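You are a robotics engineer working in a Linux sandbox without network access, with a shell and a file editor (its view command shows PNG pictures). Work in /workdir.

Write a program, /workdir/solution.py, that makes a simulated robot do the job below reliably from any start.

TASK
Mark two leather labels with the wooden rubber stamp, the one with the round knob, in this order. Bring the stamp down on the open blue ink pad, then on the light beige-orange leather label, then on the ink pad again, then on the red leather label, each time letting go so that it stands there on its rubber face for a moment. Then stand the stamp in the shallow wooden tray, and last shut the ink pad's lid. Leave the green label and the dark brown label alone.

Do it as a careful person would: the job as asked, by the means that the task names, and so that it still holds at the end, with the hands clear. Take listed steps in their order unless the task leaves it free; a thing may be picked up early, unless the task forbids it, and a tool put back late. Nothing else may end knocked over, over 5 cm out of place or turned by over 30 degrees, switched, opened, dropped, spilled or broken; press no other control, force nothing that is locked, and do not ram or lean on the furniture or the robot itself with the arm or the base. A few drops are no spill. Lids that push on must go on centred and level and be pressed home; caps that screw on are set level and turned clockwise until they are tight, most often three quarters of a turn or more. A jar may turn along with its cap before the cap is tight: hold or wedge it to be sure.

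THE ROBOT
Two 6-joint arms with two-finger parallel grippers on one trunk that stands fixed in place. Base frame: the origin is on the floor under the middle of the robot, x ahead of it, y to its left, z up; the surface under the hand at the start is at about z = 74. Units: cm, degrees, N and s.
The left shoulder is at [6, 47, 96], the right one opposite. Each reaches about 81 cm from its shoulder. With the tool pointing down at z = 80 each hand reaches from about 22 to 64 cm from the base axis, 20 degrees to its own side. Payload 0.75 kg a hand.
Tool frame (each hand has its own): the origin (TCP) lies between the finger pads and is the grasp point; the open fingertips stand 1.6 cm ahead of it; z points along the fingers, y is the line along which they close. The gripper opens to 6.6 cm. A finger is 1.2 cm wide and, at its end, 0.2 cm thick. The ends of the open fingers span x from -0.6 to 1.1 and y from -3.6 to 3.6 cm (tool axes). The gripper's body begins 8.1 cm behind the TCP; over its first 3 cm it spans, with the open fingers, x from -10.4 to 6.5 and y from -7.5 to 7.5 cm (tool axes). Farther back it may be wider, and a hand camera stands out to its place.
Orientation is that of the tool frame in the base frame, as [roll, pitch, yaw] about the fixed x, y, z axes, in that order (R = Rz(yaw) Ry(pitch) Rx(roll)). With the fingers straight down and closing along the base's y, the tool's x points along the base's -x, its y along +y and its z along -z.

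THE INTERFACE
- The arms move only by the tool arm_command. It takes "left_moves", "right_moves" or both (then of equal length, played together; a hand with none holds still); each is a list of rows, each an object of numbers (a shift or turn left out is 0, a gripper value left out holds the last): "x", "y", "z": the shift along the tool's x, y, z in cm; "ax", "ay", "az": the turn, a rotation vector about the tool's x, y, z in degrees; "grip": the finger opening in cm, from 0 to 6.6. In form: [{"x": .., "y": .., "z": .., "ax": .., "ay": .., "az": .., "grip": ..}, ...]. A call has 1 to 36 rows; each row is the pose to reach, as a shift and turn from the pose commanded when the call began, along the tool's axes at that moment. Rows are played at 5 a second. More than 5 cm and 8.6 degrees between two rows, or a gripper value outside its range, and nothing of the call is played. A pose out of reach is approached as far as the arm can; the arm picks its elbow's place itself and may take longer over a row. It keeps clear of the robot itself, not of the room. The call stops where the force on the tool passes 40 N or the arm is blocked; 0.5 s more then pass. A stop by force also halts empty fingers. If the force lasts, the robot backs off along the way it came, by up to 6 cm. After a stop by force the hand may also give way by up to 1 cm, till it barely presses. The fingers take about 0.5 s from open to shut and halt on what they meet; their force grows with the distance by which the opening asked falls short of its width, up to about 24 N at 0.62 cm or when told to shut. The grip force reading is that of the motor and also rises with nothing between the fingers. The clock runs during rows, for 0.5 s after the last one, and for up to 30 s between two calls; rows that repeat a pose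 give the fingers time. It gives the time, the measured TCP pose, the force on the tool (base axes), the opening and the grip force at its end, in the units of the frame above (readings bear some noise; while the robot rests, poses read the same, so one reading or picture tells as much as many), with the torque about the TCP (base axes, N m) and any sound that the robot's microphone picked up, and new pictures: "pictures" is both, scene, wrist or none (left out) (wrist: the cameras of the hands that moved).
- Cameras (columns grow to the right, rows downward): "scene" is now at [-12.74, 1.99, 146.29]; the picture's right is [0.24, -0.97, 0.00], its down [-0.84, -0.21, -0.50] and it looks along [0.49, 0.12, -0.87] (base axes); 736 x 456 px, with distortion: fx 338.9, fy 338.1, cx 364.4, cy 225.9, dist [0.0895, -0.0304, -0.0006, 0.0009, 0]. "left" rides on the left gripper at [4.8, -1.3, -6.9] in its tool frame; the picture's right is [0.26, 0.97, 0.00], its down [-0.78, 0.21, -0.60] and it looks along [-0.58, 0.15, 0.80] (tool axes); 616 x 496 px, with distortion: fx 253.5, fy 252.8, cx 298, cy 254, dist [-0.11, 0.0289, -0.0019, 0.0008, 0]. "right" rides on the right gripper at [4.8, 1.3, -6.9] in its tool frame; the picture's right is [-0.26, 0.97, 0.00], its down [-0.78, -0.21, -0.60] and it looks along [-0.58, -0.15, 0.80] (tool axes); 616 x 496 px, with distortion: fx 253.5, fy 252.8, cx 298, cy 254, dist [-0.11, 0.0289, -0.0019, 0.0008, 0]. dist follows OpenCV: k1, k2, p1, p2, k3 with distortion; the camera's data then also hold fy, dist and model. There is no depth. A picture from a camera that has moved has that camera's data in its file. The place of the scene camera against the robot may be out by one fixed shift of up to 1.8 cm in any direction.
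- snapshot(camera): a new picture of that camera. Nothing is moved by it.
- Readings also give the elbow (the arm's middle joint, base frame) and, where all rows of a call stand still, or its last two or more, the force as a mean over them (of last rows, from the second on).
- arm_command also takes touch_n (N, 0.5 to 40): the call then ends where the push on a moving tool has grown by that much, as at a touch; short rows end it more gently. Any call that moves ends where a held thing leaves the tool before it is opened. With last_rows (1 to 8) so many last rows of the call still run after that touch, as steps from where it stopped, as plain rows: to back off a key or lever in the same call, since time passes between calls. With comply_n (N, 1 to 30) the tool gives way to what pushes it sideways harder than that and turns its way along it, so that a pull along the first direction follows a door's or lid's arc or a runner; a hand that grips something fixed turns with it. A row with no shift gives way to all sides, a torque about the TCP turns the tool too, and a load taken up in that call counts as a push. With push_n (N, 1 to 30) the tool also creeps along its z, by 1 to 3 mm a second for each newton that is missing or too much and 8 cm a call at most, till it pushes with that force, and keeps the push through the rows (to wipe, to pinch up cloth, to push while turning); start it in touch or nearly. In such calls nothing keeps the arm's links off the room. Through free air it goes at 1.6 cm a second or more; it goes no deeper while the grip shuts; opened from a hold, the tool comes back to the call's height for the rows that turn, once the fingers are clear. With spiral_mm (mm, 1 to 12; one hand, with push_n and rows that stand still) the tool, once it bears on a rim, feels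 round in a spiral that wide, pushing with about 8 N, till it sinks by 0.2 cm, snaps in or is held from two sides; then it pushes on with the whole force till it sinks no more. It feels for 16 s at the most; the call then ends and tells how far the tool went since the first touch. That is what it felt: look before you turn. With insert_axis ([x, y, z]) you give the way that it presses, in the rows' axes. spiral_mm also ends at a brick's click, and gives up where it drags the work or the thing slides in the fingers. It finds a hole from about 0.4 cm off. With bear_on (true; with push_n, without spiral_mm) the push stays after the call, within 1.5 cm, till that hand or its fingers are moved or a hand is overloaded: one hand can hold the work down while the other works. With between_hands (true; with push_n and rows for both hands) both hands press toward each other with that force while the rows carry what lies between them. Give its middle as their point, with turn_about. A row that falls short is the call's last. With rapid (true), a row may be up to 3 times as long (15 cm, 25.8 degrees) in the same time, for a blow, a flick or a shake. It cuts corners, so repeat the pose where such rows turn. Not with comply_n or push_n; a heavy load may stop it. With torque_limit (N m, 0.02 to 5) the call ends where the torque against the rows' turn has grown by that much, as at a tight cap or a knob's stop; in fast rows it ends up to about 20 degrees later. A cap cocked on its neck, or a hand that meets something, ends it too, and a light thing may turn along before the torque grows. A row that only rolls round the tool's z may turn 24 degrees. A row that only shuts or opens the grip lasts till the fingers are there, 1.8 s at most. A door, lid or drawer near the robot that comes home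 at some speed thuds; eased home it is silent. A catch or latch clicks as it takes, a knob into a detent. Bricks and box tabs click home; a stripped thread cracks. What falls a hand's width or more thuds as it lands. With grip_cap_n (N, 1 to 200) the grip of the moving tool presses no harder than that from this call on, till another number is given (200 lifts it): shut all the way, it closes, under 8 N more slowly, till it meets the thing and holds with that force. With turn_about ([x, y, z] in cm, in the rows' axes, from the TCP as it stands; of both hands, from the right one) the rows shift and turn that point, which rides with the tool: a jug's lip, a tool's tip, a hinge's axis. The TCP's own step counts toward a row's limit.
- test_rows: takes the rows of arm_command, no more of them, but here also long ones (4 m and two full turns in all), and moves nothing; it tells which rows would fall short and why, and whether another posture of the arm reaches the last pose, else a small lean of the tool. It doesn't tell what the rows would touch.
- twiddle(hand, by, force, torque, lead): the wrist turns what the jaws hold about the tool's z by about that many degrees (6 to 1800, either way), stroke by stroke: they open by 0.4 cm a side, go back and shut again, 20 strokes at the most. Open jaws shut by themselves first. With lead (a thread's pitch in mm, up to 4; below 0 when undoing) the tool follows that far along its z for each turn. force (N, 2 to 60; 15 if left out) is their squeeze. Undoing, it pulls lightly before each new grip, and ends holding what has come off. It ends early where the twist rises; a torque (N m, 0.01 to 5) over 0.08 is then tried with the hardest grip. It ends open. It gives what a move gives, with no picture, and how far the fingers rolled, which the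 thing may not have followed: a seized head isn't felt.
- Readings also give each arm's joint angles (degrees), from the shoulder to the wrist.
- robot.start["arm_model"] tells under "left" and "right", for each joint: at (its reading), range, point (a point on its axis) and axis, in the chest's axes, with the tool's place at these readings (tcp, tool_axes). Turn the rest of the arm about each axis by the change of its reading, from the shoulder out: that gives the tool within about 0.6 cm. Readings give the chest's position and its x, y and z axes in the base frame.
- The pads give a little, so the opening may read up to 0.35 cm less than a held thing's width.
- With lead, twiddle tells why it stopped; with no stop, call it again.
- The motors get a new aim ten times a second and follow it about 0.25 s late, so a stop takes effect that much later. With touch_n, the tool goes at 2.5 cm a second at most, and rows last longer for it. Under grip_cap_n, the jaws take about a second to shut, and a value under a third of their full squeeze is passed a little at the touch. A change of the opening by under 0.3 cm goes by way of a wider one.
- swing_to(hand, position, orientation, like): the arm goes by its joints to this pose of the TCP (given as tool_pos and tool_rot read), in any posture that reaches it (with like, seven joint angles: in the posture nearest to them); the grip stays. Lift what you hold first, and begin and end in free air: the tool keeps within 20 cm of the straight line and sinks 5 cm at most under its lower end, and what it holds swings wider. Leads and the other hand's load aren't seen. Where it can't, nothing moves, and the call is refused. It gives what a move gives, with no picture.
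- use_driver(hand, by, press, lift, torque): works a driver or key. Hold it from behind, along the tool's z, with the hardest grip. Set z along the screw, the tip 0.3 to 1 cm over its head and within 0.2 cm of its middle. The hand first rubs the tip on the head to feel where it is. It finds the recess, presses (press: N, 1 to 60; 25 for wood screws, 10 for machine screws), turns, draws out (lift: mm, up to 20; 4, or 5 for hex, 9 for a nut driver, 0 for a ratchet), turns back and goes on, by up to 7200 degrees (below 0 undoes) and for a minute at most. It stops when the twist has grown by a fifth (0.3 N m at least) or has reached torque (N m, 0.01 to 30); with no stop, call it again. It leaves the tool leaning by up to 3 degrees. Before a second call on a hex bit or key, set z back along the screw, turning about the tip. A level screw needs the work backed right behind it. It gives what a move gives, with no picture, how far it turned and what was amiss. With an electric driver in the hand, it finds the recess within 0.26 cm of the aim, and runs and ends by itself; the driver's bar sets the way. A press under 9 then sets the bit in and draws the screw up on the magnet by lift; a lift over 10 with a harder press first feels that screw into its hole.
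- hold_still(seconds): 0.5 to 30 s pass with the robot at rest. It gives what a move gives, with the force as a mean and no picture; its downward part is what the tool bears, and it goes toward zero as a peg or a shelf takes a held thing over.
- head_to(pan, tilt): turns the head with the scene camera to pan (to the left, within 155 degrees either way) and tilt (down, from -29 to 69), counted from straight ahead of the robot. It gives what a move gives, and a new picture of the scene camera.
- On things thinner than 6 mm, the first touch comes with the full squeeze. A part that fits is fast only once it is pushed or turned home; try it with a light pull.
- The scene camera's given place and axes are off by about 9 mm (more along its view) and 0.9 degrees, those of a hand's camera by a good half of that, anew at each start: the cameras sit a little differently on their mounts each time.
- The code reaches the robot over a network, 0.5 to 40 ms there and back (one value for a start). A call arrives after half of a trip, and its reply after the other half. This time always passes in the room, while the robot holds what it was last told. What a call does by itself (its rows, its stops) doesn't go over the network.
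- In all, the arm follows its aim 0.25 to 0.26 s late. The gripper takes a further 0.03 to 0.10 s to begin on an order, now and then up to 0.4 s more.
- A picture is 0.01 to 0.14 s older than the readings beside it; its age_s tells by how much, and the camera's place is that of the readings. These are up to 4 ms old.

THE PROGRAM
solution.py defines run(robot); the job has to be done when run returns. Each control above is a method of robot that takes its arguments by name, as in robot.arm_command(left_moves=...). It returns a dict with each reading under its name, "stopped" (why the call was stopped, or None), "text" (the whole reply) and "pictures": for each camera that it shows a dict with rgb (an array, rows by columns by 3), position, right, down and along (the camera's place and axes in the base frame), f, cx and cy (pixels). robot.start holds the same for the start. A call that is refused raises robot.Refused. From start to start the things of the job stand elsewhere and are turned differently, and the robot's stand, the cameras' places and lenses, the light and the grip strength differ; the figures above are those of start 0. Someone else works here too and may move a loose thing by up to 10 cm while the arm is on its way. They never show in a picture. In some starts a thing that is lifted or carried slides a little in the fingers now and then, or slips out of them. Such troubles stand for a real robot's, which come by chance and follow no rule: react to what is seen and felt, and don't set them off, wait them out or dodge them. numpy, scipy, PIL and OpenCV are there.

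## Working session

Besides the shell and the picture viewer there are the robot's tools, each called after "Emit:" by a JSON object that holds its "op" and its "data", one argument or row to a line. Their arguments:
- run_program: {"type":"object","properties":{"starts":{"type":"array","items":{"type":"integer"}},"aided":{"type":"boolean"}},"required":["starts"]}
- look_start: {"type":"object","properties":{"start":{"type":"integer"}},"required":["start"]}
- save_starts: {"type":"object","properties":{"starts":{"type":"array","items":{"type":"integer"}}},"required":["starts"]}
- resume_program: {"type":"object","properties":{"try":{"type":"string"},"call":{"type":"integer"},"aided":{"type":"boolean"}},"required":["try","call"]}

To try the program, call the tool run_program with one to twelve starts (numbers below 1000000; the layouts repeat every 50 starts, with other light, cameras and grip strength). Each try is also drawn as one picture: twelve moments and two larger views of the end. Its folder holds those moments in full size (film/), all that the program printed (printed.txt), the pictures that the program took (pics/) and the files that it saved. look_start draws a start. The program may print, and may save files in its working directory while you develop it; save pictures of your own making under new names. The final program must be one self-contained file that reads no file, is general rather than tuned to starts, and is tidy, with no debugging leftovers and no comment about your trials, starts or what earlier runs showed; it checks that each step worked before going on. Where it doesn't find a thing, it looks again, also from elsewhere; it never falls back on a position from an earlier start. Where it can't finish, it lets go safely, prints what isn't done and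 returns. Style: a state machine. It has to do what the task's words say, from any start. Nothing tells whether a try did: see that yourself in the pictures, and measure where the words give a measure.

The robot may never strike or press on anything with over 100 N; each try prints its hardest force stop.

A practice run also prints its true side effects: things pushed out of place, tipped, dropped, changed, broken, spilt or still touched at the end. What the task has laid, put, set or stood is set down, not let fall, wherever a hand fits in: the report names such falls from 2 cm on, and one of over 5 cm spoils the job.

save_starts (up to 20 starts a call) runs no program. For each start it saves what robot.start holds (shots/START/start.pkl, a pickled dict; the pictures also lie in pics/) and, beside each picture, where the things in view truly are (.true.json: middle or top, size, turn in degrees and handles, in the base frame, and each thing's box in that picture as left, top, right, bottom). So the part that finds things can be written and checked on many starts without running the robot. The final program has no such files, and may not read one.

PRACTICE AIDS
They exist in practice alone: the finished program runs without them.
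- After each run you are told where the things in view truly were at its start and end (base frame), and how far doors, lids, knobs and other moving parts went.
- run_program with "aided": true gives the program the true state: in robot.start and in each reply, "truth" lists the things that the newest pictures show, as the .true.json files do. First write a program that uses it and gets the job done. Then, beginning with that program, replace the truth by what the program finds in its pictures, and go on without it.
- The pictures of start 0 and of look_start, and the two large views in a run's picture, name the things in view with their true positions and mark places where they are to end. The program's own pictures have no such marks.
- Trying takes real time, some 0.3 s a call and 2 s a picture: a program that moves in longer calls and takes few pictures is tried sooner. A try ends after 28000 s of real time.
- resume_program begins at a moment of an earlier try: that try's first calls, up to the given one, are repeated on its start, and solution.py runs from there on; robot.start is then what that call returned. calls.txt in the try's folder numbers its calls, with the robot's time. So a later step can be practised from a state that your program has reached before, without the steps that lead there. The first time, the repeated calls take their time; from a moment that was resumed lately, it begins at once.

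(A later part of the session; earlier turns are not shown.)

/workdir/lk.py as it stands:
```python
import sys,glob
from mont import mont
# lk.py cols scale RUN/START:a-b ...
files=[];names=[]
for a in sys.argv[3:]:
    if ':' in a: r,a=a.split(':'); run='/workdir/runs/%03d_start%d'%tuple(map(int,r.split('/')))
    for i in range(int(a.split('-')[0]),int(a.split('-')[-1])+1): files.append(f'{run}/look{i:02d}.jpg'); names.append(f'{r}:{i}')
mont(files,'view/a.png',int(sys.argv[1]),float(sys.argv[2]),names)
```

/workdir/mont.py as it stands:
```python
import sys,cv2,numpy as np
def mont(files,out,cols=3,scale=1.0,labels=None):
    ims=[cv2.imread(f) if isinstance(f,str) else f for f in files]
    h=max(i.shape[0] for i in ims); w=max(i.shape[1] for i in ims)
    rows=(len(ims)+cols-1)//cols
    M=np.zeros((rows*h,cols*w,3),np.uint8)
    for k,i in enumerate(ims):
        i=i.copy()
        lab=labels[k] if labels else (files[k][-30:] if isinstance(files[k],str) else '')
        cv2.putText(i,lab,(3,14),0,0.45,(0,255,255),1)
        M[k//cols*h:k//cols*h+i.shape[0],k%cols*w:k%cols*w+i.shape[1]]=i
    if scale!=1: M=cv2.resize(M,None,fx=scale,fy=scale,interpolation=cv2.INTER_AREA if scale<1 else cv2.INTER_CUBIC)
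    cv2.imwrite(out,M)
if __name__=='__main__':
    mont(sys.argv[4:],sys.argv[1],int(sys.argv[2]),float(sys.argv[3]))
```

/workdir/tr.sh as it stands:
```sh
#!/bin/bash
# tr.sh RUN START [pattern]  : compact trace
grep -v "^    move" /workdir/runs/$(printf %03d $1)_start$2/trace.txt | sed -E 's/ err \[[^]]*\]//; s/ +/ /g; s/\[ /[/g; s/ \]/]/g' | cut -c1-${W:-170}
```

```bash
cd /workdir && python sm.py 26; W=170 ./tr.sh 26 300010 | awk 'NR<8 || /^APPROACH step 4/,/^SHUT_LID|^SURVEY step 0/' | head -120
```

```text
5257 | p 0.3 y-0, b 0.1 y0, p 0.1 y1, r 0.4 y0, t 0.1 y17  
5267 | p 0.5 y-1, b 0.0 y-1, p 0.2 y-0, r 0.2 y-0, t 1.1 y-60  
71023 | p 0.6 y-1, b 0.8 y0, p 0.2 y-0, r 0.2 y-1, t 0.1 y-5  
71027 | p 0.4 y0, b 0.0 y0, p 1.1 y2, r 0.3 y-1, t 0.2 y-1 | HO 
300002 | p 0.2 y0, b 0.1 y-0, p 0.3 y-0, r 0.3 y-0, t 1.1 y16 | HO 
300010 | p 0.3 y1, b 0.1 y0, p 0.1 y-0, r 0.2 y-0, t 0.7 y-19   47:slide 1.8 57:tra jump 39.2  stopped 196 stopped in row 1 (left hand): the force on the tool pa  stopped 211 stopped in row 1 (left hand): the force on the tool pa
300035 | p 0.1 y2, b 0.4 y-0, p 0.2 y2, r 0.2 y-1, t 1.1 y20 | HO 
300037 | p 0.2 y-0, b 0.1 y0, p 0.1 y1, r 0.2 y-0, t 0.2 y-51  
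PREPARE step 0 c0 t0.0 right q [64. 47. 51. -0. 83. 64.] w 6.62
 look 0 c2 scene S:pa10/99 S:tr10/72 S:st10/100 S:re10/100 S:gr0/0 S:br10/100 S:be10/100 S:ro10/63
 look 1 c3 left br10/93 be6/100 S:tr6/92 S:gr0/0 S:ro10/80
 look 2 c4 right pa8/97 tr4/55 re10/98 be10/100 tr4/55 S:gr0/0
 look 3 c7 scene pa10/99 tr10/43 re10/100 br10/100 be10/100 ro10/65 tr10/42 S:tr10/42 st10/100 S:gr10/52 ro10/65
SURVEY step 0 c7 t13.0 right q [1. -4. 110. 1. 73. -49.] w 6.62
APPROACH step 0 c7 t13.0 right q [1. -4. 110. 1. 73. -49.] w 6.62
 look 4 c11 right pa7/83 tr4/53 re5/67 br10/76 be10/95 ro10/89 pa7/83 tr4/55 st10/100 re5/65 br10/74 knob [0.43 -0.54 6.99] lean 0.3 z 73.80
GRASP step 0 c11 t20.2 right q [50. 24. 104. 19. 36. -48.] w 5.0
 look 5 c13 right pa6/96 tr4/55 br10/66 be10/88 ro10/100 tr4/55 st10/99 br10/65 knob [0.11 0.04 -0.13] lean 0.3 z 73.85
 look 6 c17 right tr4/53 re6/92 br10/72 be10/91 ro10/91 tr4/53 st8/100 re6/92 br10/72 knob [0.25 -0.21 -0.15] lean 0.3 z 77.17
CARRY step 0 c17 t27.2 right q [51. 31. 101. 20. 32. -48.] w 2.66
 look 7 c19 right pa5/97 tr10/42 pa5/97 tr10/42 S:tr10/42 st7/94 knob [0.21 -0.15 -0.15] lean 0.4 z 79.26
SET_DOWN step 0 c19 t30.2 right q [60. 46. 71. -6. 44. 15.] w 2.66
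 look 8 c23 right tr6/51 ro5/54 S:pa6/43 tr6/51 st8/95 ro5/54 knob [0.25 -0.13 -0.19] lean 0.4 z 76.37
 lower dz [0. -0.23 -0.4 -0.4 -0.37] Fz [4.7, 5.8, 8.4, 10.5, 0.0] end [0.09 0.16 -0.05]
 look 9 c32 right tr6/51 ro5/49 tr6/51 st8/96 ro5/49 knob [0.26 -0.12 -0.21] lean 0.6 z 75.26
 on pad True [0.08 -0.3 1.26] yaw 0 lean 0.6
LET_STAND step 0 c32 t40.7 right q [67. 63. 46. -8. 51. 23.] w 2.66
 look 10 c37 right pa4/96 tr9/46 ro9/55 pa4/96 tr9/46 S:tr9/46 st10/98 ro9/55 knob [0.68 0.22 5.94] lean 0.5 z 75.21
 on pad True [0.11 -0.23 1.21] yaw 1 lean 0.5
SURVEY step 1 c37 t46.5 right q [68. 55. 50. -8. 56. 23.] w 4.96
APPROACH step 1 c37 t46.5 right q [68. 55. 50. -8. 56. 23.] w 4.96
 on pad True [0.11 -0.23 1.21] yaw 1 lean 0.5
 look 11 c43 left pa8/93 st10/100 knob [-0.09 -0.64 6.24] lean 0.6 z 75.26
GRASP step 1 c43 t59.7 left q [-55. 37. 78. 1. 65. 26.] w 5.0
 look 12 c46 left pa6/91 pa6/91 st10/99 knob [-0.04 -0.21 -0.04] lean 0.4 z 75.27
 look 13 c50 left pa6/88 pa6/88 st7/99 knob [0. 0.1 -0.1] lean 2.2 z 78.08
CARRY step 1 c50 t66.2 left q [-56. 40. 80. 2. 60. 26.] w 2.7
 look 14 c52 left tr9/46 br10/97 be10/100 tr9/46 S:tr9/45 st7/99 knob [-0.15 0.12 -0.06] lean 0.5 z 78.23
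SET_DOWN step 1 c52 t70.8 left q [-42. 32. 93. 2. 57. -36.] w 2.7
 look 15 c56 left tr8/47 br10/97 ro5/93 tr8/46 S:tr8/46 st7/100 S:be9/46 ro5/93 knob [-0.14 0.11 -0.02] lean 0.1 z 75.38
 lower dz [0. -0.36 -0.51 -0.55 -0.48] Fz [5.6, 6.4, 12.2, 21.5, -5.3] end [-0.01 0.1 -0.08]
 look 16 c63 left tr9/46 br10/97 ro6/94 tr9/46 S:tr9/46 st7/99 knob [-0.16 0.11 -0.02] lean 0.8 z 74.25
 on beige label True [0.11 0.07 0.25] yaw -0 lean 0.8
LET_STAND step 1 c63 t79.4 left q [-35. 32. 105. 2. 46. -29.] w 2.7
 look 17 c68 left tr10/41 br10/96 ro10/85 tr10/41 S:tr10/41 st10/100 S:be10/48 knob [-0.33 0.18 6.68] lean 0.2 z 74.12
 look 18 c69 scene pa10/100 tr8/42 re10/100 br10/100 ro7/54 tr8/43 S:tr9/44 S:be2/81 ro7/54
 on beige label True [0.09 0.06 0.12] yaw 0 lean 0.2
SURVEY step 2 c69 t85.3 left q [-36. 24. 101. 1. 58. -29.] w 4.98
APPROACH step 2 c69 t85.3 left q [-36. 24. 101. 1. 58. -29.] w 4.98
 look 19 c71 left tr10/41 br10/97 ro10/92 tr10/42 S:tr10/42 st10/100 knob [0.1 0.28 6.58] lean 0.2 z 74.12
GRASP step 2 c71 t87.4 left q [-35. 22. 104. -0. 54. -29.] w 4.98
 look 20 c73 left tr10/42 br10/98 ro7/96 tr10/42 S:tr10/43 st10/99 knob [0.17 -0.16 -0.1] lean 0.4 z 74.22
 look 21 c77 left tr8/47 br10/97 ro4/94 tr8/47 S:tr8/45 st8/100 ro4/98 knob [0.28 0.13 -0.14] lean 1.2 z 77.84
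CARRY step 2 c77 t93.6 left q [-34. 26. 106. 0. 48. -28.] w 2.68
 look 22 c79 left pa6/95 st7/100 knob [0.32 0.14 -0.14] lean 1.2 z 78.93
SET_DOWN step 2 c79 t98.3 left q [-56. 40. 80. 2. 61. 25.] w 2.68
 look 23 c82 left pa5/94 pa5/94 st7/100 knob [0.34 0.12 -0.17] lean 0.0 z 76.58
 lower dz [0. -0.4 -0.44 -0.44 -0.39] Fz [5.7, 7.4, 12.5, 16.4, -0.9] end [0.04 -0.05 -0.05]
 look 24 c91 left pa5/89 pa5/89 st7/100 knob [0.31 0.11 -0.16] lean 0.2 z 75.23
 on pad True [-0.05 -0.1 1.23] yaw -0 lean 0.2
LET_STAND step 2 c91 t106.8 left q [-57. 43. 82. 2. 54. 24.] w 2.68
 look 25 c96 left pa8/94 st10/100 knob [0.3 0.18 6.19] lean 0.2 z 75.26
 on pad True [-0.05 -0.11 1.26] yaw -0 lean 0.2
SURVEY step 3 c96 t112.5 left q [-57. 37. 79. 2. 64. 24.] w 4.97
APPROACH step 3 c96 t112.5 left q [-57. 37. 79. 2. 64. 24.] w 4.97
 on pad True [-0.05 -0.11 1.26] yaw -0 lean 0.2
 look 26 c98 left pa7/99 tr4/44 re7/100 be10/100 ro6/95 tr4/44 st10/95 knob [-0.04 0.21 6.47] lean 0.3 z 75.26
GRASP step 3 c98 t115.5 left q [-56. 37. 78. -0. 65. -34.] w 4.97
 look 27 c100 left tr5/43 be9/100 ro5/81 tr5/43 st9/100 ro5/81 knob [0.12 -0.07 0.17] lean 0.3 z 75.25
 look 28 c104 left pa4/93 tr3/0 be10/100 ro6/88 pa4/95 tr3/0 st7/93 ro6/89 knob [0.08 0.13 0.04] lean 0.8 z 78.63
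CARRY step 3 c104 t121.5 left q [-56. 39. 81. 1. 60. -34.] w 2.74
 look 29 c106 left re10/100 st7/98 knob [0.2 0.07 0.1] lean 0.4 z 77.96
SET_DOWN step 3 c106 t126.2 left q [-70. 56. 51. 0. 72. 37.] w 2.74
 look 30 c110 left st7/98 S:re0/0 knob [0.17 0.1 0.09] lean 0.2 z 75.48
 lower dz [0. -0.14 -0.31 -0.34 -0.34 -0.33] Fz [4.4, 5.2, 10.8, 13.4, 14.7, -1.1] end [0.14 -0.17 -0.12]
 look 31 c118 left re3/93 st6/97 re3/100 knob [0.14 0.09 0.02] lean 0.4 z 74.29
 on red label True [0.01 -0.19 0.29] yaw -0 lean 0.4
LET_STAND step 3 c118 t134.5 left q [-69. 53. 64. 0. 60. 38.] w 2.74
 look 32 c123 left st10/99 S:re0/0 knob [0.31 -0.1 6.76] lean 0.3 z 74.22
 look 33 c124 scene pa8/97 tr10/40 re3/0 br10/100 be10/100 ro5/77 tr10/39 S:tr10/45 re3/0 S:re0/0 ro5/77
 on red label True [0.02 -0.21 0.22] yaw -0 lean 0.3
SURVEY step 4 c124 t140.2 left q [-69. 47. 62. 0. 68. 38.] w 5.02
APPROACH step 4 c124 t140.2 left q [-69. 47. 62. 0. 68. 38.] w 5.02
 look 34 c126 left st7/100 knob [0.45 -0.18 6.6] lean 0.1 z 74.20
GRASP step 4 c126 t142.7 left q [-61. 41. 77. -21. 52. 68.] w 5.02
 look 35 c128 left st7/99 knob [-0.02 0.04 0.12] lean 0.1 z 74.26
 look 36 c132 left re5/100 st6/92 re5/100 knob [-0.1 0.06 0.07] lean 0.8 z 77.82
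CARRY step 4 c132 t148.3 left q [-63. 45. 74. -20. 51. 67.] w 2.73
 look 37 c135 left tr6/63 tr6/63 S:tr5/80 st8/82 knob [-0.19 0.11 0.1] lean 1.1 z 79.53
 look 38 c136 left tr6/64 tr6/64 S:tr5/80
 look 39 c137 scene pa10/97 tr9/48 re10/100 br10/100 be10/100 ro10/65 tr9/53 S:tr9/54 ro10/65
 look 40 c139 left tr6/50 tr6/50 S:tr4/72
 look 41 c141 scene pa10/97 tr10/44 re10/100 br10/100 be10/100 ro10/65 tr10/44 S:tr10/45 ro10/65
 look 42 c143 right re10/97 S:tr0/0
 look 43 c146 right S:tr0/0
 look 44 c149 right pa4/100 tr10/42 re3/49 br10/98 be10/100 ro10/78 pa4/100 tr10/42 S:tr10/42 re3/49
 look 45 c152 right pa5/97 tr5/67 be4/77 pa5/97 tr5/65 be4/77
SET_DOWN step 4 c153 t194.7 left q [-2. -5. 111. -1. 73. 48.] w 2.75
 look 46 c158 left tr3/0 tr3/0 S:tr7/62 st7/77 knob [-0.18 0.11 -0.35] lean 1.3 z 79.47
 look 47 c162 left tr3/0 tr3/0 S:tr7/60 st6/74 knob [-1.14 0.15 -1.9] lean 1.2 z 79.25
CARRY step 4 c163 t209.5 left q [-19. 59. 51. -8. 48. 21.] w 2.24
 look 48 c165 left tr6/0 tr6/0 S:tr2/94 st6/75 knob [-1.25 0.13 -1.87] lean 0.9 z 79.27
 look 49 c166 left tr6/0 tr6/0 S:tr4/78
 look 50 c167 scene pa10/97 tr8/57 re10/100 br10/100 be10/100 ro10/66 tr8/58 S:tr8/56 ro10/66
 look 51 c169 left tr6/0 tr6/0 S:tr5/77
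 look 52 c171 scene pa10/97 tr10/62 re10/100 br10/100 be10/100 ro10/64 tr10/62 S:tr10/45 ro10/64
 look 53 c173 right re10/98 S:tr0/0
 look 54 c176 right S:tr2/0
 look 55 c179 right pa4/98 tr9/30 re3/67 br10/97 be10/100 ro10/80 pa4/98 tr9/29 S:tr7/49 re3/67
 look 56 c182 right pa5/97 tr7/62 be3/62 pa5/97 tr7/62 S:tr7/48 be3/62
SURVEY step 4 c183 t247.0 left q [-2. -4. 112. -0. 74. 48.] w 2.24
 look 57 c184 left S:tr9/100
CARRY step 4 c184 t247.0 left q [-2. -4. 112. -0. 74. 48.] w 2.24
 look 58 c187 left tr6/94 br10/98 tr6/95 st6/94 knob [-1.16 -0. -2.15] lean 6.6 z 77.28
SET_DOWN step 4 c187 t255.2 left q [-44. 33. 108. 17. 65. -156.] w 2.24
 look 59 c192 left tr3/100 br10/98 tr3/100 S:tr3/97 st6/97 knob [-1.15 -0.03 -2.14] lean 1.9 z 74.66
 !! stopped 196 stopped in row 1 (left hand): the force on the tool passed its limit at 50 N (the readings are from after the stop); the commanded pose is now the measure
 SETBACK the left arm was stopped: stopped in row 1 (left hand): the force on the tool passed its limit at 50 N (the readings are from after the stop); the commanded pose
RECOVER step 4 c196 t263.1 left q [-42. 30. 120. 16. 52. -160.] w 2.24
 look 60 c199 left tr3/100 br10/98 tr3/100 st6/97 knob [-1.14 -0.01 -2.23] lean 1.4 z 75.91
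SURVEY step 4 c199 t265.6 left q [-42. 28. 120. 15. 55. -159.] w 2.24
CARRY step 4 c199 t265.6 left q [-42. 28. 120. 15. 55. -159.] w 2.24
 look 61 c201 left tr6/95 br10/98 tr6/95 st6/97 knob [-1.12 -0.04 -2.19] lean 2.3 z 77.29
SET_DOWN step 4 c201 t267.1 left q [-43. 31. 110. 15. 62. -154.] w 2.24
 look 62 c206 left tr3/100 br10/98 tr3/100 st6/100 knob [-1.16 -0.06 -2.16] lean 1.3 z 75.36
 !! stopped 211 stopped in row 1 (left hand): the force on the tool passed its limit at 49 N (the readings are from after the stop); the commanded pose is now the measure
 SETBACK the left arm was stopped: stopped in row 1 (left hand): the force on the tool passed its limit at 49 N (the readings are from after the stop); the commanded pose
RECOVER step 4 c211 t275.3 left q [-43. 30. 121. 18. 51. -159.] w 2.23
```

```bash
cd /workdir && python lk.py 2 1.0 26/300010:0-3
```

```text
(no output)
```

View /workdir/view/a.png

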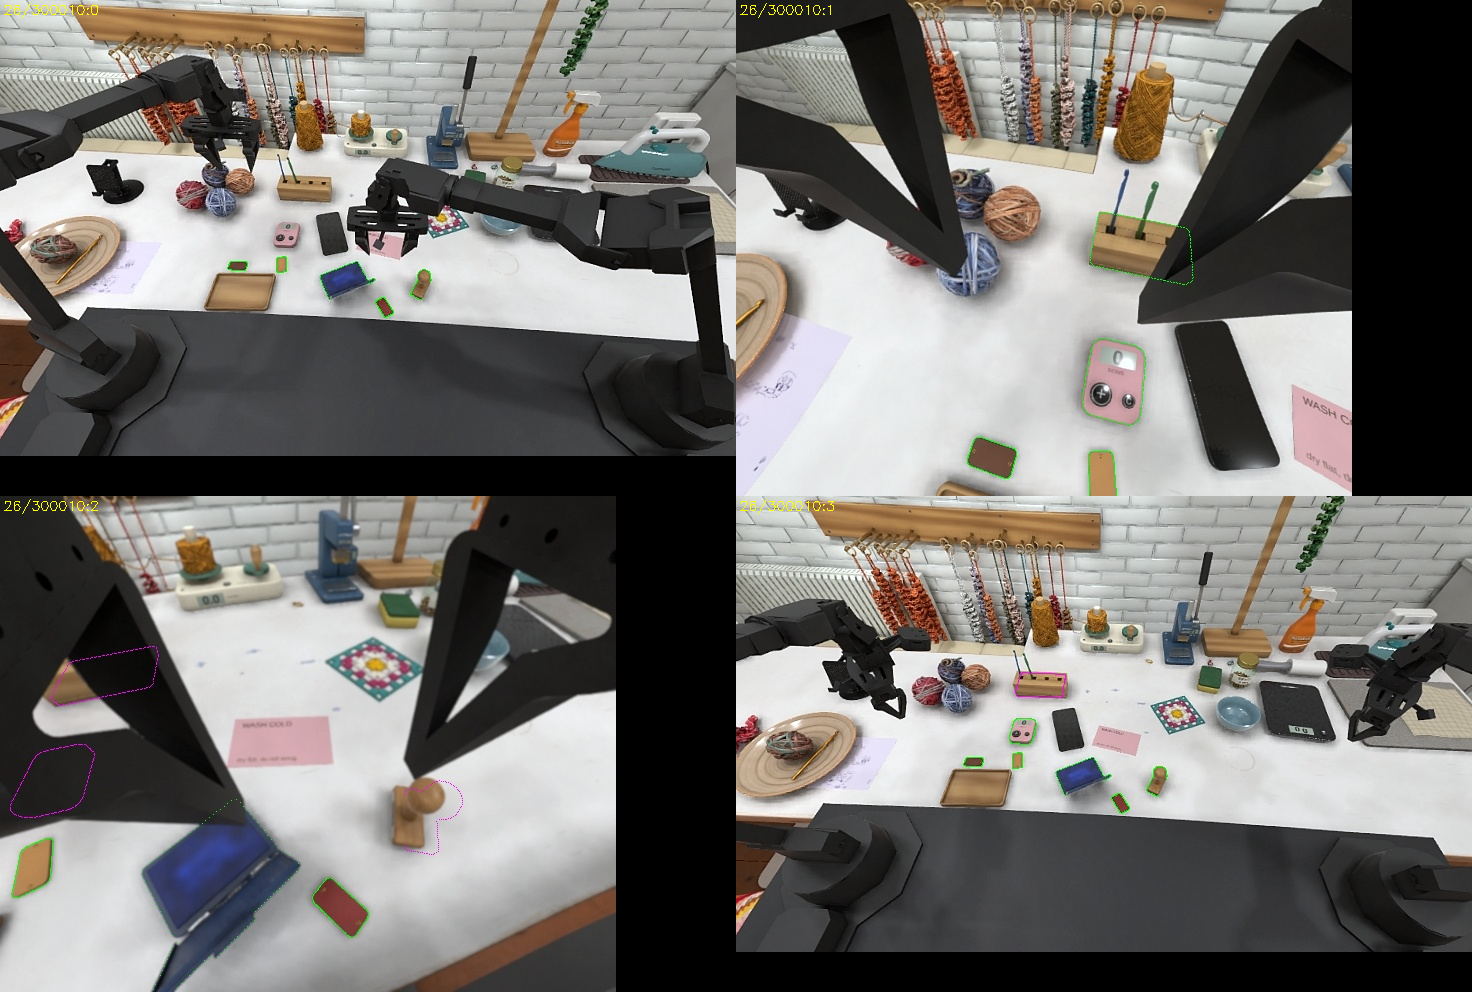

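```bash
cd /workdir && cat src/60_world.py src/40_match.py
```

```text
# ---------------------------------------------------------------------------
# Where things are
# ---------------------------------------------------------------------------

CAMERAS = ("scene", *SIDES)
LANDMARKS = tuple(name for name in SHAPES if name != "stamp")
BYSTANDERS = ("green label", "brown label", "row counter")


def slopes(function, values):
    return (np.array([function(values + step) for step in 1e-3 * np.eye(len(values))]) - function(values)).T / 1e-3


class Filter:
    """A Kalman filter over named blocks of numbers."""

    GATE = 30.0

    def __init__(self, sizes):
        ends = np.cumsum(list(sizes.values()))
        self.index = {name: np.arange(end - size, end) for (name, size), end in zip(sizes.items(), ends)}
        self.state, self.covariance = np.zeros(ends[-1]), np.eye(ends[-1])

    def value(self, name):
        return self.state[self.index[name]]

    def spread(self, name, function):
        """How uncertain a function of the named values is."""
        index = self.index[name]
        gains = slopes(function, self.state[index])
        return np.sqrt(np.diag(gains @ self.covariance[np.ix_(index, index)] @ gains.T))

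    def reset(self, name, value, spread):
        index = self.index[name]
        self.state[index] = value
        self.covariance[index] = self.covariance[:, index] = 0
        self.loosen(name, spread)

    def loosen(self, name, spread):
        self.covariance[self.index[name], self.index[name]] += np.square(spread)

    def update(self, names, miss, noise):
        """Take in a measurement, given as its miss for the named values, unless it is too surprising."""
        index = np.concatenate([self.index[name] for name in names])
        state = self.state
        for _ in range(3):
            slope = -slopes(miss, state[index])
            surprise = miss(state[index]) + slope @ (state - self.state)[index]
            expected = slope @ self.covariance[np.ix_(index, index)] @ slope.T + noise
            gain = self.covariance[:, index] @ slope.T @ inv(expected)
            state = self.state + gain @ surprise
        if surprise @ inv(expected) @ surprise > self.GATE:
            return False
        self.state, self.covariance = state, self.covariance - gain @ expected @ gain.T
        return True


class World:
    """The things' poses and the cameras' errors, kept up to date from pictures.

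    A camera's errors are the shift and turn of its mount and, on a hand, the offsets of the arm's joints.
    """

    SCENE_ERRORS = np.array([1.3, 1.3, 1.3, 1.0, 1.0, 1.0])
    HAND_ERRORS = np.array([0.45, 0.45, 0.45, 0.5, 0.5, 0.5, 0.9, 0.7, 0.9, 2.8, 2.0, 2.2])

    def __init__(self, link, arms):
        self.link, self.arms = link, arms
        self.filter = Filter({"scene": 6, **dict.fromkeys(SIDES, 12), **dict.fromkeys(LANDMARKS, 3)})
        for camera in CAMERAS:
            self.filter.reset(camera, 0, self.HAND_ERRORS if camera in SIDES else self.SCENE_ERRORS)
        self.known = set()
        self.lid_angle = LID_OPEN
        self.holder = None
        self.stamp = None  # its pose: in the holder's tool axes if there is a holder, else in base axes
        self.views, self.placings = {}, {}

    @property
    def stamp_fallen(self):
        return not self.holder and "stamp" in self.known and lean(self.stamp[:3, 2]) > 30

    def shape(self, name):
        if name == "stamp" and self.stamp_fallen:
            return FALLEN_STAMP
        return pad_shape(self.lid_angle) if name == "pad" else SHAPES[name]

    def pose(self, name):
        if name == "stamp":
            return self.holder.pose @ self.stamp if self.holder else self.stamp
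        return self._on_table(self.filter.value(name))

    def things(self, *but):
        return [(self.shape(name), self.pose(name)) for name in SHAPES if name in self.known and name not in but]

    def hand_stamp_to(self, holder):
        pose = self.pose("stamp")
        self.holder, self.stamp = holder, inv(holder.pose) @ pose if holder else pose

    def look(self, camera, wanted=()):
        """Take a picture, follow the known things in it, seek lost and wanted ones, and name those seen."""
        self._take_picture(camera)
        seen = set()
        for name in LANDMARKS:  # the plain sightings go first, as they steady the camera
            if name in self.known and is_plain(match := self._track(camera, name, self.shape(name))):
                self._accept(camera, name, match)
                seen.add(name)
        rest = (self.known - {"stamp"}).union(wanted) - seen
        return seen | {name for name in SHAPES if name in rest and self._spot(camera, name, name in wanted)}

    def measure_lid(self, camera):
        """Find the lid's angle in a new picture, and tell whether that worked."""
        self.look(camera)
        merits = {angle: merit(self._track(camera, "pad", pad_shape(angle)))
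                  for angle in (0, 7, 15, *range(25, LID_OPEN + 1, 10))}
        best = max(merits, key=lambda angle: merits[angle] + 0.04 * (angle == self.lid_angle))
        if merits[best] > 0.75:
            self.lid_angle = best
        return merits[best] > 0.75

    @staticmethod
    def _on_table(place):
        return make_pose([place[0], place[1], TABLE_Z], rot_z(place[2]))

    def _ground(self, point):
        """The place under a point on which the stamp would rest."""
        for name, half_size in (("pad", [5.5, 3.6]), ("tray", [7.0, 4.5])):
            if name in self.known and np.all(np.abs(apply(inv(self.pose(name)), point)[:2]) < half_size):
                return np.r_[point[:2], TABLE_Z + STATIONS[name].seat[2]]
        return np.r_[point[:2], TABLE_Z + 0.15]

    def _take_picture(self, camera):
        """Keep a new view, and how its true pose depends on the camera's errors."""
        view = View(self.link.call("snapshot", camera=camera)["pictures"][camera])
        arm, given = self.arms.get(camera), view.pose
        if arm:
            joints = arm.joints - arm.offsets
            view.mount = inv(arm.forward(joints)) @ given
            self.placings[camera] = lambda errors: arm.forward(joints + errors[6:]) @ nudged(view.mount, errors[:6])
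        else:
            self.placings[camera] = lambda errors: nudged(given, errors)
        view.pose = self.placings[camera](self.filter.value(camera))
        before, self.views[camera] = self.views.get(camera), view
        if arm and before:
            travel = min(3 + distance(view.pose, before.pose) + 0.3 * angle_between(view.pose, before.pose), 40)
            self.filter.loosen(camera, travel * np.repeat([0, 0, 0.003, 0.008], 3))
        elif arm:
            self._sight_fingertips(camera)

    def _sight_fingertips(self, camera):
        """The open fingers show how far a hand's camera sits from its given place."""
        view = self.views[camera]
        shifts = grid(around(1.0, 0.1), around(1.0, 0.1), [0]) @ view.pose[:3, :3].T
        _, start = sweep(view, FINGERTIPS, view.pose @ inv(view.mount), shifts)
        match = fit(view, FINGERTIPS, start, np.repeat([0.8, 0.2], 3))
        if match.visible > 0.6 and match.support > 0.7:
            def miss(errors):
                return origin(match.pose - view.pose @ inv(nudged(view.mount, errors[:6])))

            self.filter.update([camera], miss, match.covariance[:3, :3])

    def _unsteadiness(self, camera):
        """How uncertain the shift and turn of a camera's newest view are."""
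        placing, pose = self.placings[camera], self.views[camera].pose
        return self.filter.spread(camera, lambda errors: difference(placing(errors), pose))

    def _freedom(self, camera, height, tilt, turn):
        """How far a fit may give, where the thing itself is that unsure."""
        return np.hypot(1.5 * self._unsteadiness(camera), [2.0, 2.0, height, tilt, tilt, turn])

    def _spot(self, camera, name, wanted):
        """Tell whether a thing is seen; one that is wanted, or plainly gone from its place, is sought."""
        old = NO_MATCH
        if name in self.known:
            old = self._track(camera, name, self.shape(name))
            if old.visible > 0.3 and old.support > 0.65 and self._accept(camera, name, old):
                return True
        if not wanted and (old.visible < 0.7 or name in BYSTANDERS):
            return False
        new = self._seek(camera, name)
        if name == "stamp" and self.holder:
            convincing = new.visible > 0.3 and new.support > 0.75
        else:
            convincing = is_plain(new) and merit(new) > min(merit(old) + 0.25, 0.88)
        return convincing and self._accept(camera, name, new)

    def _track(self, camera, name, shape):
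        """Match a thing close to where it is believed to be."""
        view, pose, others = self.views[camera], self.pose(name), self.things(name)
        points = view.outline(shape, pose, 60)[0]
        if not len(points) or view.in_sight(apply(pose, points), others).mean() < 0.3:
            return NO_MATCH
        firm, loose = self._freedom(camera, 0.3, 0.7, 8.0), self._freedom(camera, 1.0, 6.0, 8.0)
        across = around(min(1.0 + 0.025 * norm(firm[3:5]) * distance(pose, view.pose), 9.0), 0.7 * shape.grain)
        shifts = grid(across, across, [0]) @ view.pose[:3, :3].T

        def attempts(start, freedom):
            swept = sweep(view, shape, start, shifts)[1]
            return [fit(view, shape, first, freedom, others, slack)
                    for first, slack in ((start, 0.6), (start, 2.0), (swept, 1.4))]

        if name != "stamp":
            return max(attempts(pose, firm), key=merit)
        if self.holder or self.stamp_fallen:
            return max(attempts(pose, loose), key=merit)
        upright = max(attempts(make_pose(self._ground(origin(pose)), rot_z(bearing(pose[:, 0]))), firm), key=merit)
        if upright.support > 0.8 or camera == "scene":
            return upright
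        return max(upright, *attempts(pose, loose), key=merit)

    def _seek(self, camera, name):
        """Match a thing anywhere it may have got to."""
        view, shape, others = self.views[camera], self.shape(name), self.things(name)
        firm, loose = self._freedom(camera, 0.3, 0.7, 15), self._freedom(camera, 1.0, 8.0, 15)
        tiles, stance = TILES, np.eye(4)
        if name in self.known:
            tiles = TILES[norm((TILES - origin(self.pose(name)))[:, :2], axis=1) < 16]
            stance = make_pose(rotation=rot_z(bearing(self.pose(name)[:, 0])))
        if name != "stamp":
            return seek(view, shape, tiles, turned(stance, 360 if name == "pad" else 180), firm, others)
        if self.holder:
            tool = self.holder.pose
            shifts = grid(around(2.0, 0.3), [0], around(2.0, 0.3)) @ tool[:3, :3].T
            swings = tool @ make_pose(rotation=rot_y(around(60, 10))) @ self.stamp
            swept = sorted((sweep(view, shape, pose, shifts) for pose in swings), key=lambda pair: -pair[0])
            return max((fit(view, shape, pose, loose, others) for _, pose in swept[:4]), key=merit)
        tiles = [self._ground(tile) for tile in tiles]
        upright = seek(view, STAMP, tiles, turned(stance, 180), firm, others)
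        if merit(upright) > 0.9:
            return upright
        freedom = firm if camera == "scene" else loose
        lying = max((seek(view, FALLEN_STAMP, tiles, turned(stance, 360), freedom, others)
                     for stance in STAMP_LYING), key=merit)
        return lying if merit(lying) > merit(upright) + 0.1 else upright

    def _accept(self, camera, name, match):
        """Take in a sighting, and tell whether it was believed; only a plain one may be a surprise."""
        view, placing = self.views[camera], self.placings[camera]
        if name == "stamp":
            if camera == "scene" and not is_plain(match):
                return False
            self.stamp = inv(self.holder.pose) @ match.pose if self.holder else match.pose
        else:
            def miss(values):
                return difference(match.pose, view.pose @ inv(placing(values[3:])) @ self._on_table(values[:3]))

            sighting = (name, camera), miss, match.covariance
            if not is_plain(match):
                if norm(self._unsteadiness(camera)[3:]) > 2.5 or not self.filter.update(*sighting):
                    return False
            elif name not in self.known or not self.filter.update(*sighting):
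                self.filter.reset(name, [*origin(match.pose)[:2], bearing(match.pose[:, 0])], [5, 5, 20])
                self.filter.update(*sighting)
            view.pose = placing(self.filter.value(camera))
            for arm in self.arms.values():
                arm.offsets = self.filter.value(arm.side)[6:]
        self.known.add(name)
        return True


# ---------------------------------------------------------------------------
# Fitting shapes to a picture
# ---------------------------------------------------------------------------

# Of the outline, the share `visible` is in sight, and of that the share `support` lies on an edge.
Match = namedtuple("Match", "pose covariance visible support")
NO_MATCH = Match(None, None, 0.0, 0.0)

SHAPE_NOISE = np.diag(np.repeat([0.06, 0.6], 3) ** 2)
TILE = 6.0
TILES = grid(np.arange(19, 68, TILE), np.arange(-45, 46, TILE), [TABLE_Z])


def sweep(view, shape, pose, shifts):
    """Of a pose's shifted copies, the one whose outline best encloses the colour, and its score."""
    points, _, normals = view.outline(shape, pose, 40 + 10 * len(shape.outlined))
    pixels = view.project(apply(pose, points) + shifts[:, None])
    step = normals * max(1.5, 0.8 * shape.grain * view.scale(origin(pose)))
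    colour = view.colours[shape.colour]
    sameness = sample(colour, pixels + step, 1.0)
    if not shape.flat:
        contrast = np.ptp([sample(view.shading, pixels + k * step) for k in (-0.7, 0, 0.7)], axis=0)
        sameness *= 1 - 0.8 * ramp(contrast, 0.08, 0.25) * view.shows(pixels)
    scores = np.mean(sample(colour, pixels - step) * (1 - sameness), axis=1)
    return scores.max(), shifted(pose, shifts[scores.argmax()])


def fit(view, shape, start, freedom, others=(), slack=2.0):
    """Pull a shape's outline onto the picture's edges; freedom is how far its pose may give."""
    pose, change, stiffness = start, np.zeros(6), np.diag(np.power(freedom, -2.0))
    scale = view.scale(apply(start, shape.middle))
    stages = np.array([2.0, 1.4, 1.0, 0.6, 0.3, 0.2, 0.15])
    for reach in np.maximum(stages[stages <= slack] * shape.grain * scale, 2.5):
        points, pixels, normals = view.outline(shape, pose, 100 + 30 * len(shape.outlined))
        spots = apply(pose, points)
        camouflaged = view.camouflaged(shape, spots, others)
        offsets, found = view.edges(shape.colour, pixels, normals, reach, camouflaged & ~shape.flat)
        visible = view.in_sight(spots, others) & (found | ~(camouflaged & shape.flat))
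        visible &= found | (sample(view.colours["dark"], (pixels + 3 * normals)[None])[0] < 0.5)
        found &= visible
        if found.sum() < 15:
            return Match(start, None, visible.mean(), 0.0)
        points, normals, edge = points[found], normals[found], (pixels + normals * offsets[:, None])[found]
        noise = reach / 3
        for _ in range(3):
            spots = apply(pose, points)
            pixels = view.project(spots)
            misses = np.sum((edge - pixels) * normals, axis=1)
            gains = np.sum((view.project(spots + 1e-3 * np.eye(3)[:, None]) - pixels) * normals, axis=2).T / 1e-3
            jacobian = np.c_[gains, np.radians(np.cross(spots - origin(pose), gains))]
            weighted = jacobian.T / (noise ** 2 + misses ** 2) / 9  # neighbouring points err alike
            information = weighted @ jacobian + stiffness
            change = change + np.linalg.solve(information, weighted @ misses - stiffness @ change)
            pose = nudged(start, change)
    support = np.sum(np.abs(misses) < 0.6 + 0.06 * scale) / visible.sum()
    depth = np.pad(0.012 * (origin(pose) - origin(view.pose)), (0, 3))
    return Match(pose, inv(information) + np.outer(depth, depth) + SHAPE_NOISE, visible.mean(), support)


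def merit(match):
    return match.support * match.visible ** 0.3


def is_plain(match):
    return match.visible > 0.6 and merit(match) > 0.78


def turned(stance, period):
    """A way of resting on the table, turned to every side."""
    return make_pose(rotation=rot_z(np.arange(-period / 2, period / 2, 15))) @ stance


def seek(view, shape, tiles, stances, freedom, others):
    """The best match on some tiles of the table, for a thing that rests in one of the stances."""
    shifts = grid(around(TILE / 2, shape.grain), around(TILE / 2, shape.grain), [0])
    height = apply(stances[0], shape.middle)[2]
    candidates = []
    for tile in tiles:
        if view.colour_at(shape.colour, tile + 1.5 * shifts + height * UP).mean() > 0.03:
            swept = [sweep(view, shape, shifted(stance, tile), shifts) for stance in stances]
            candidates += sorted(swept, key=lambda pair: -pair[0])[:2]
    candidates.sort(key=lambda pair: -pair[0])
    matches = [fit(view, shape, pose, freedom, others) for score, pose in candidates[:10] if score > 0.25]
    return max(matches, key=merit, default=NO_MATCH)
```

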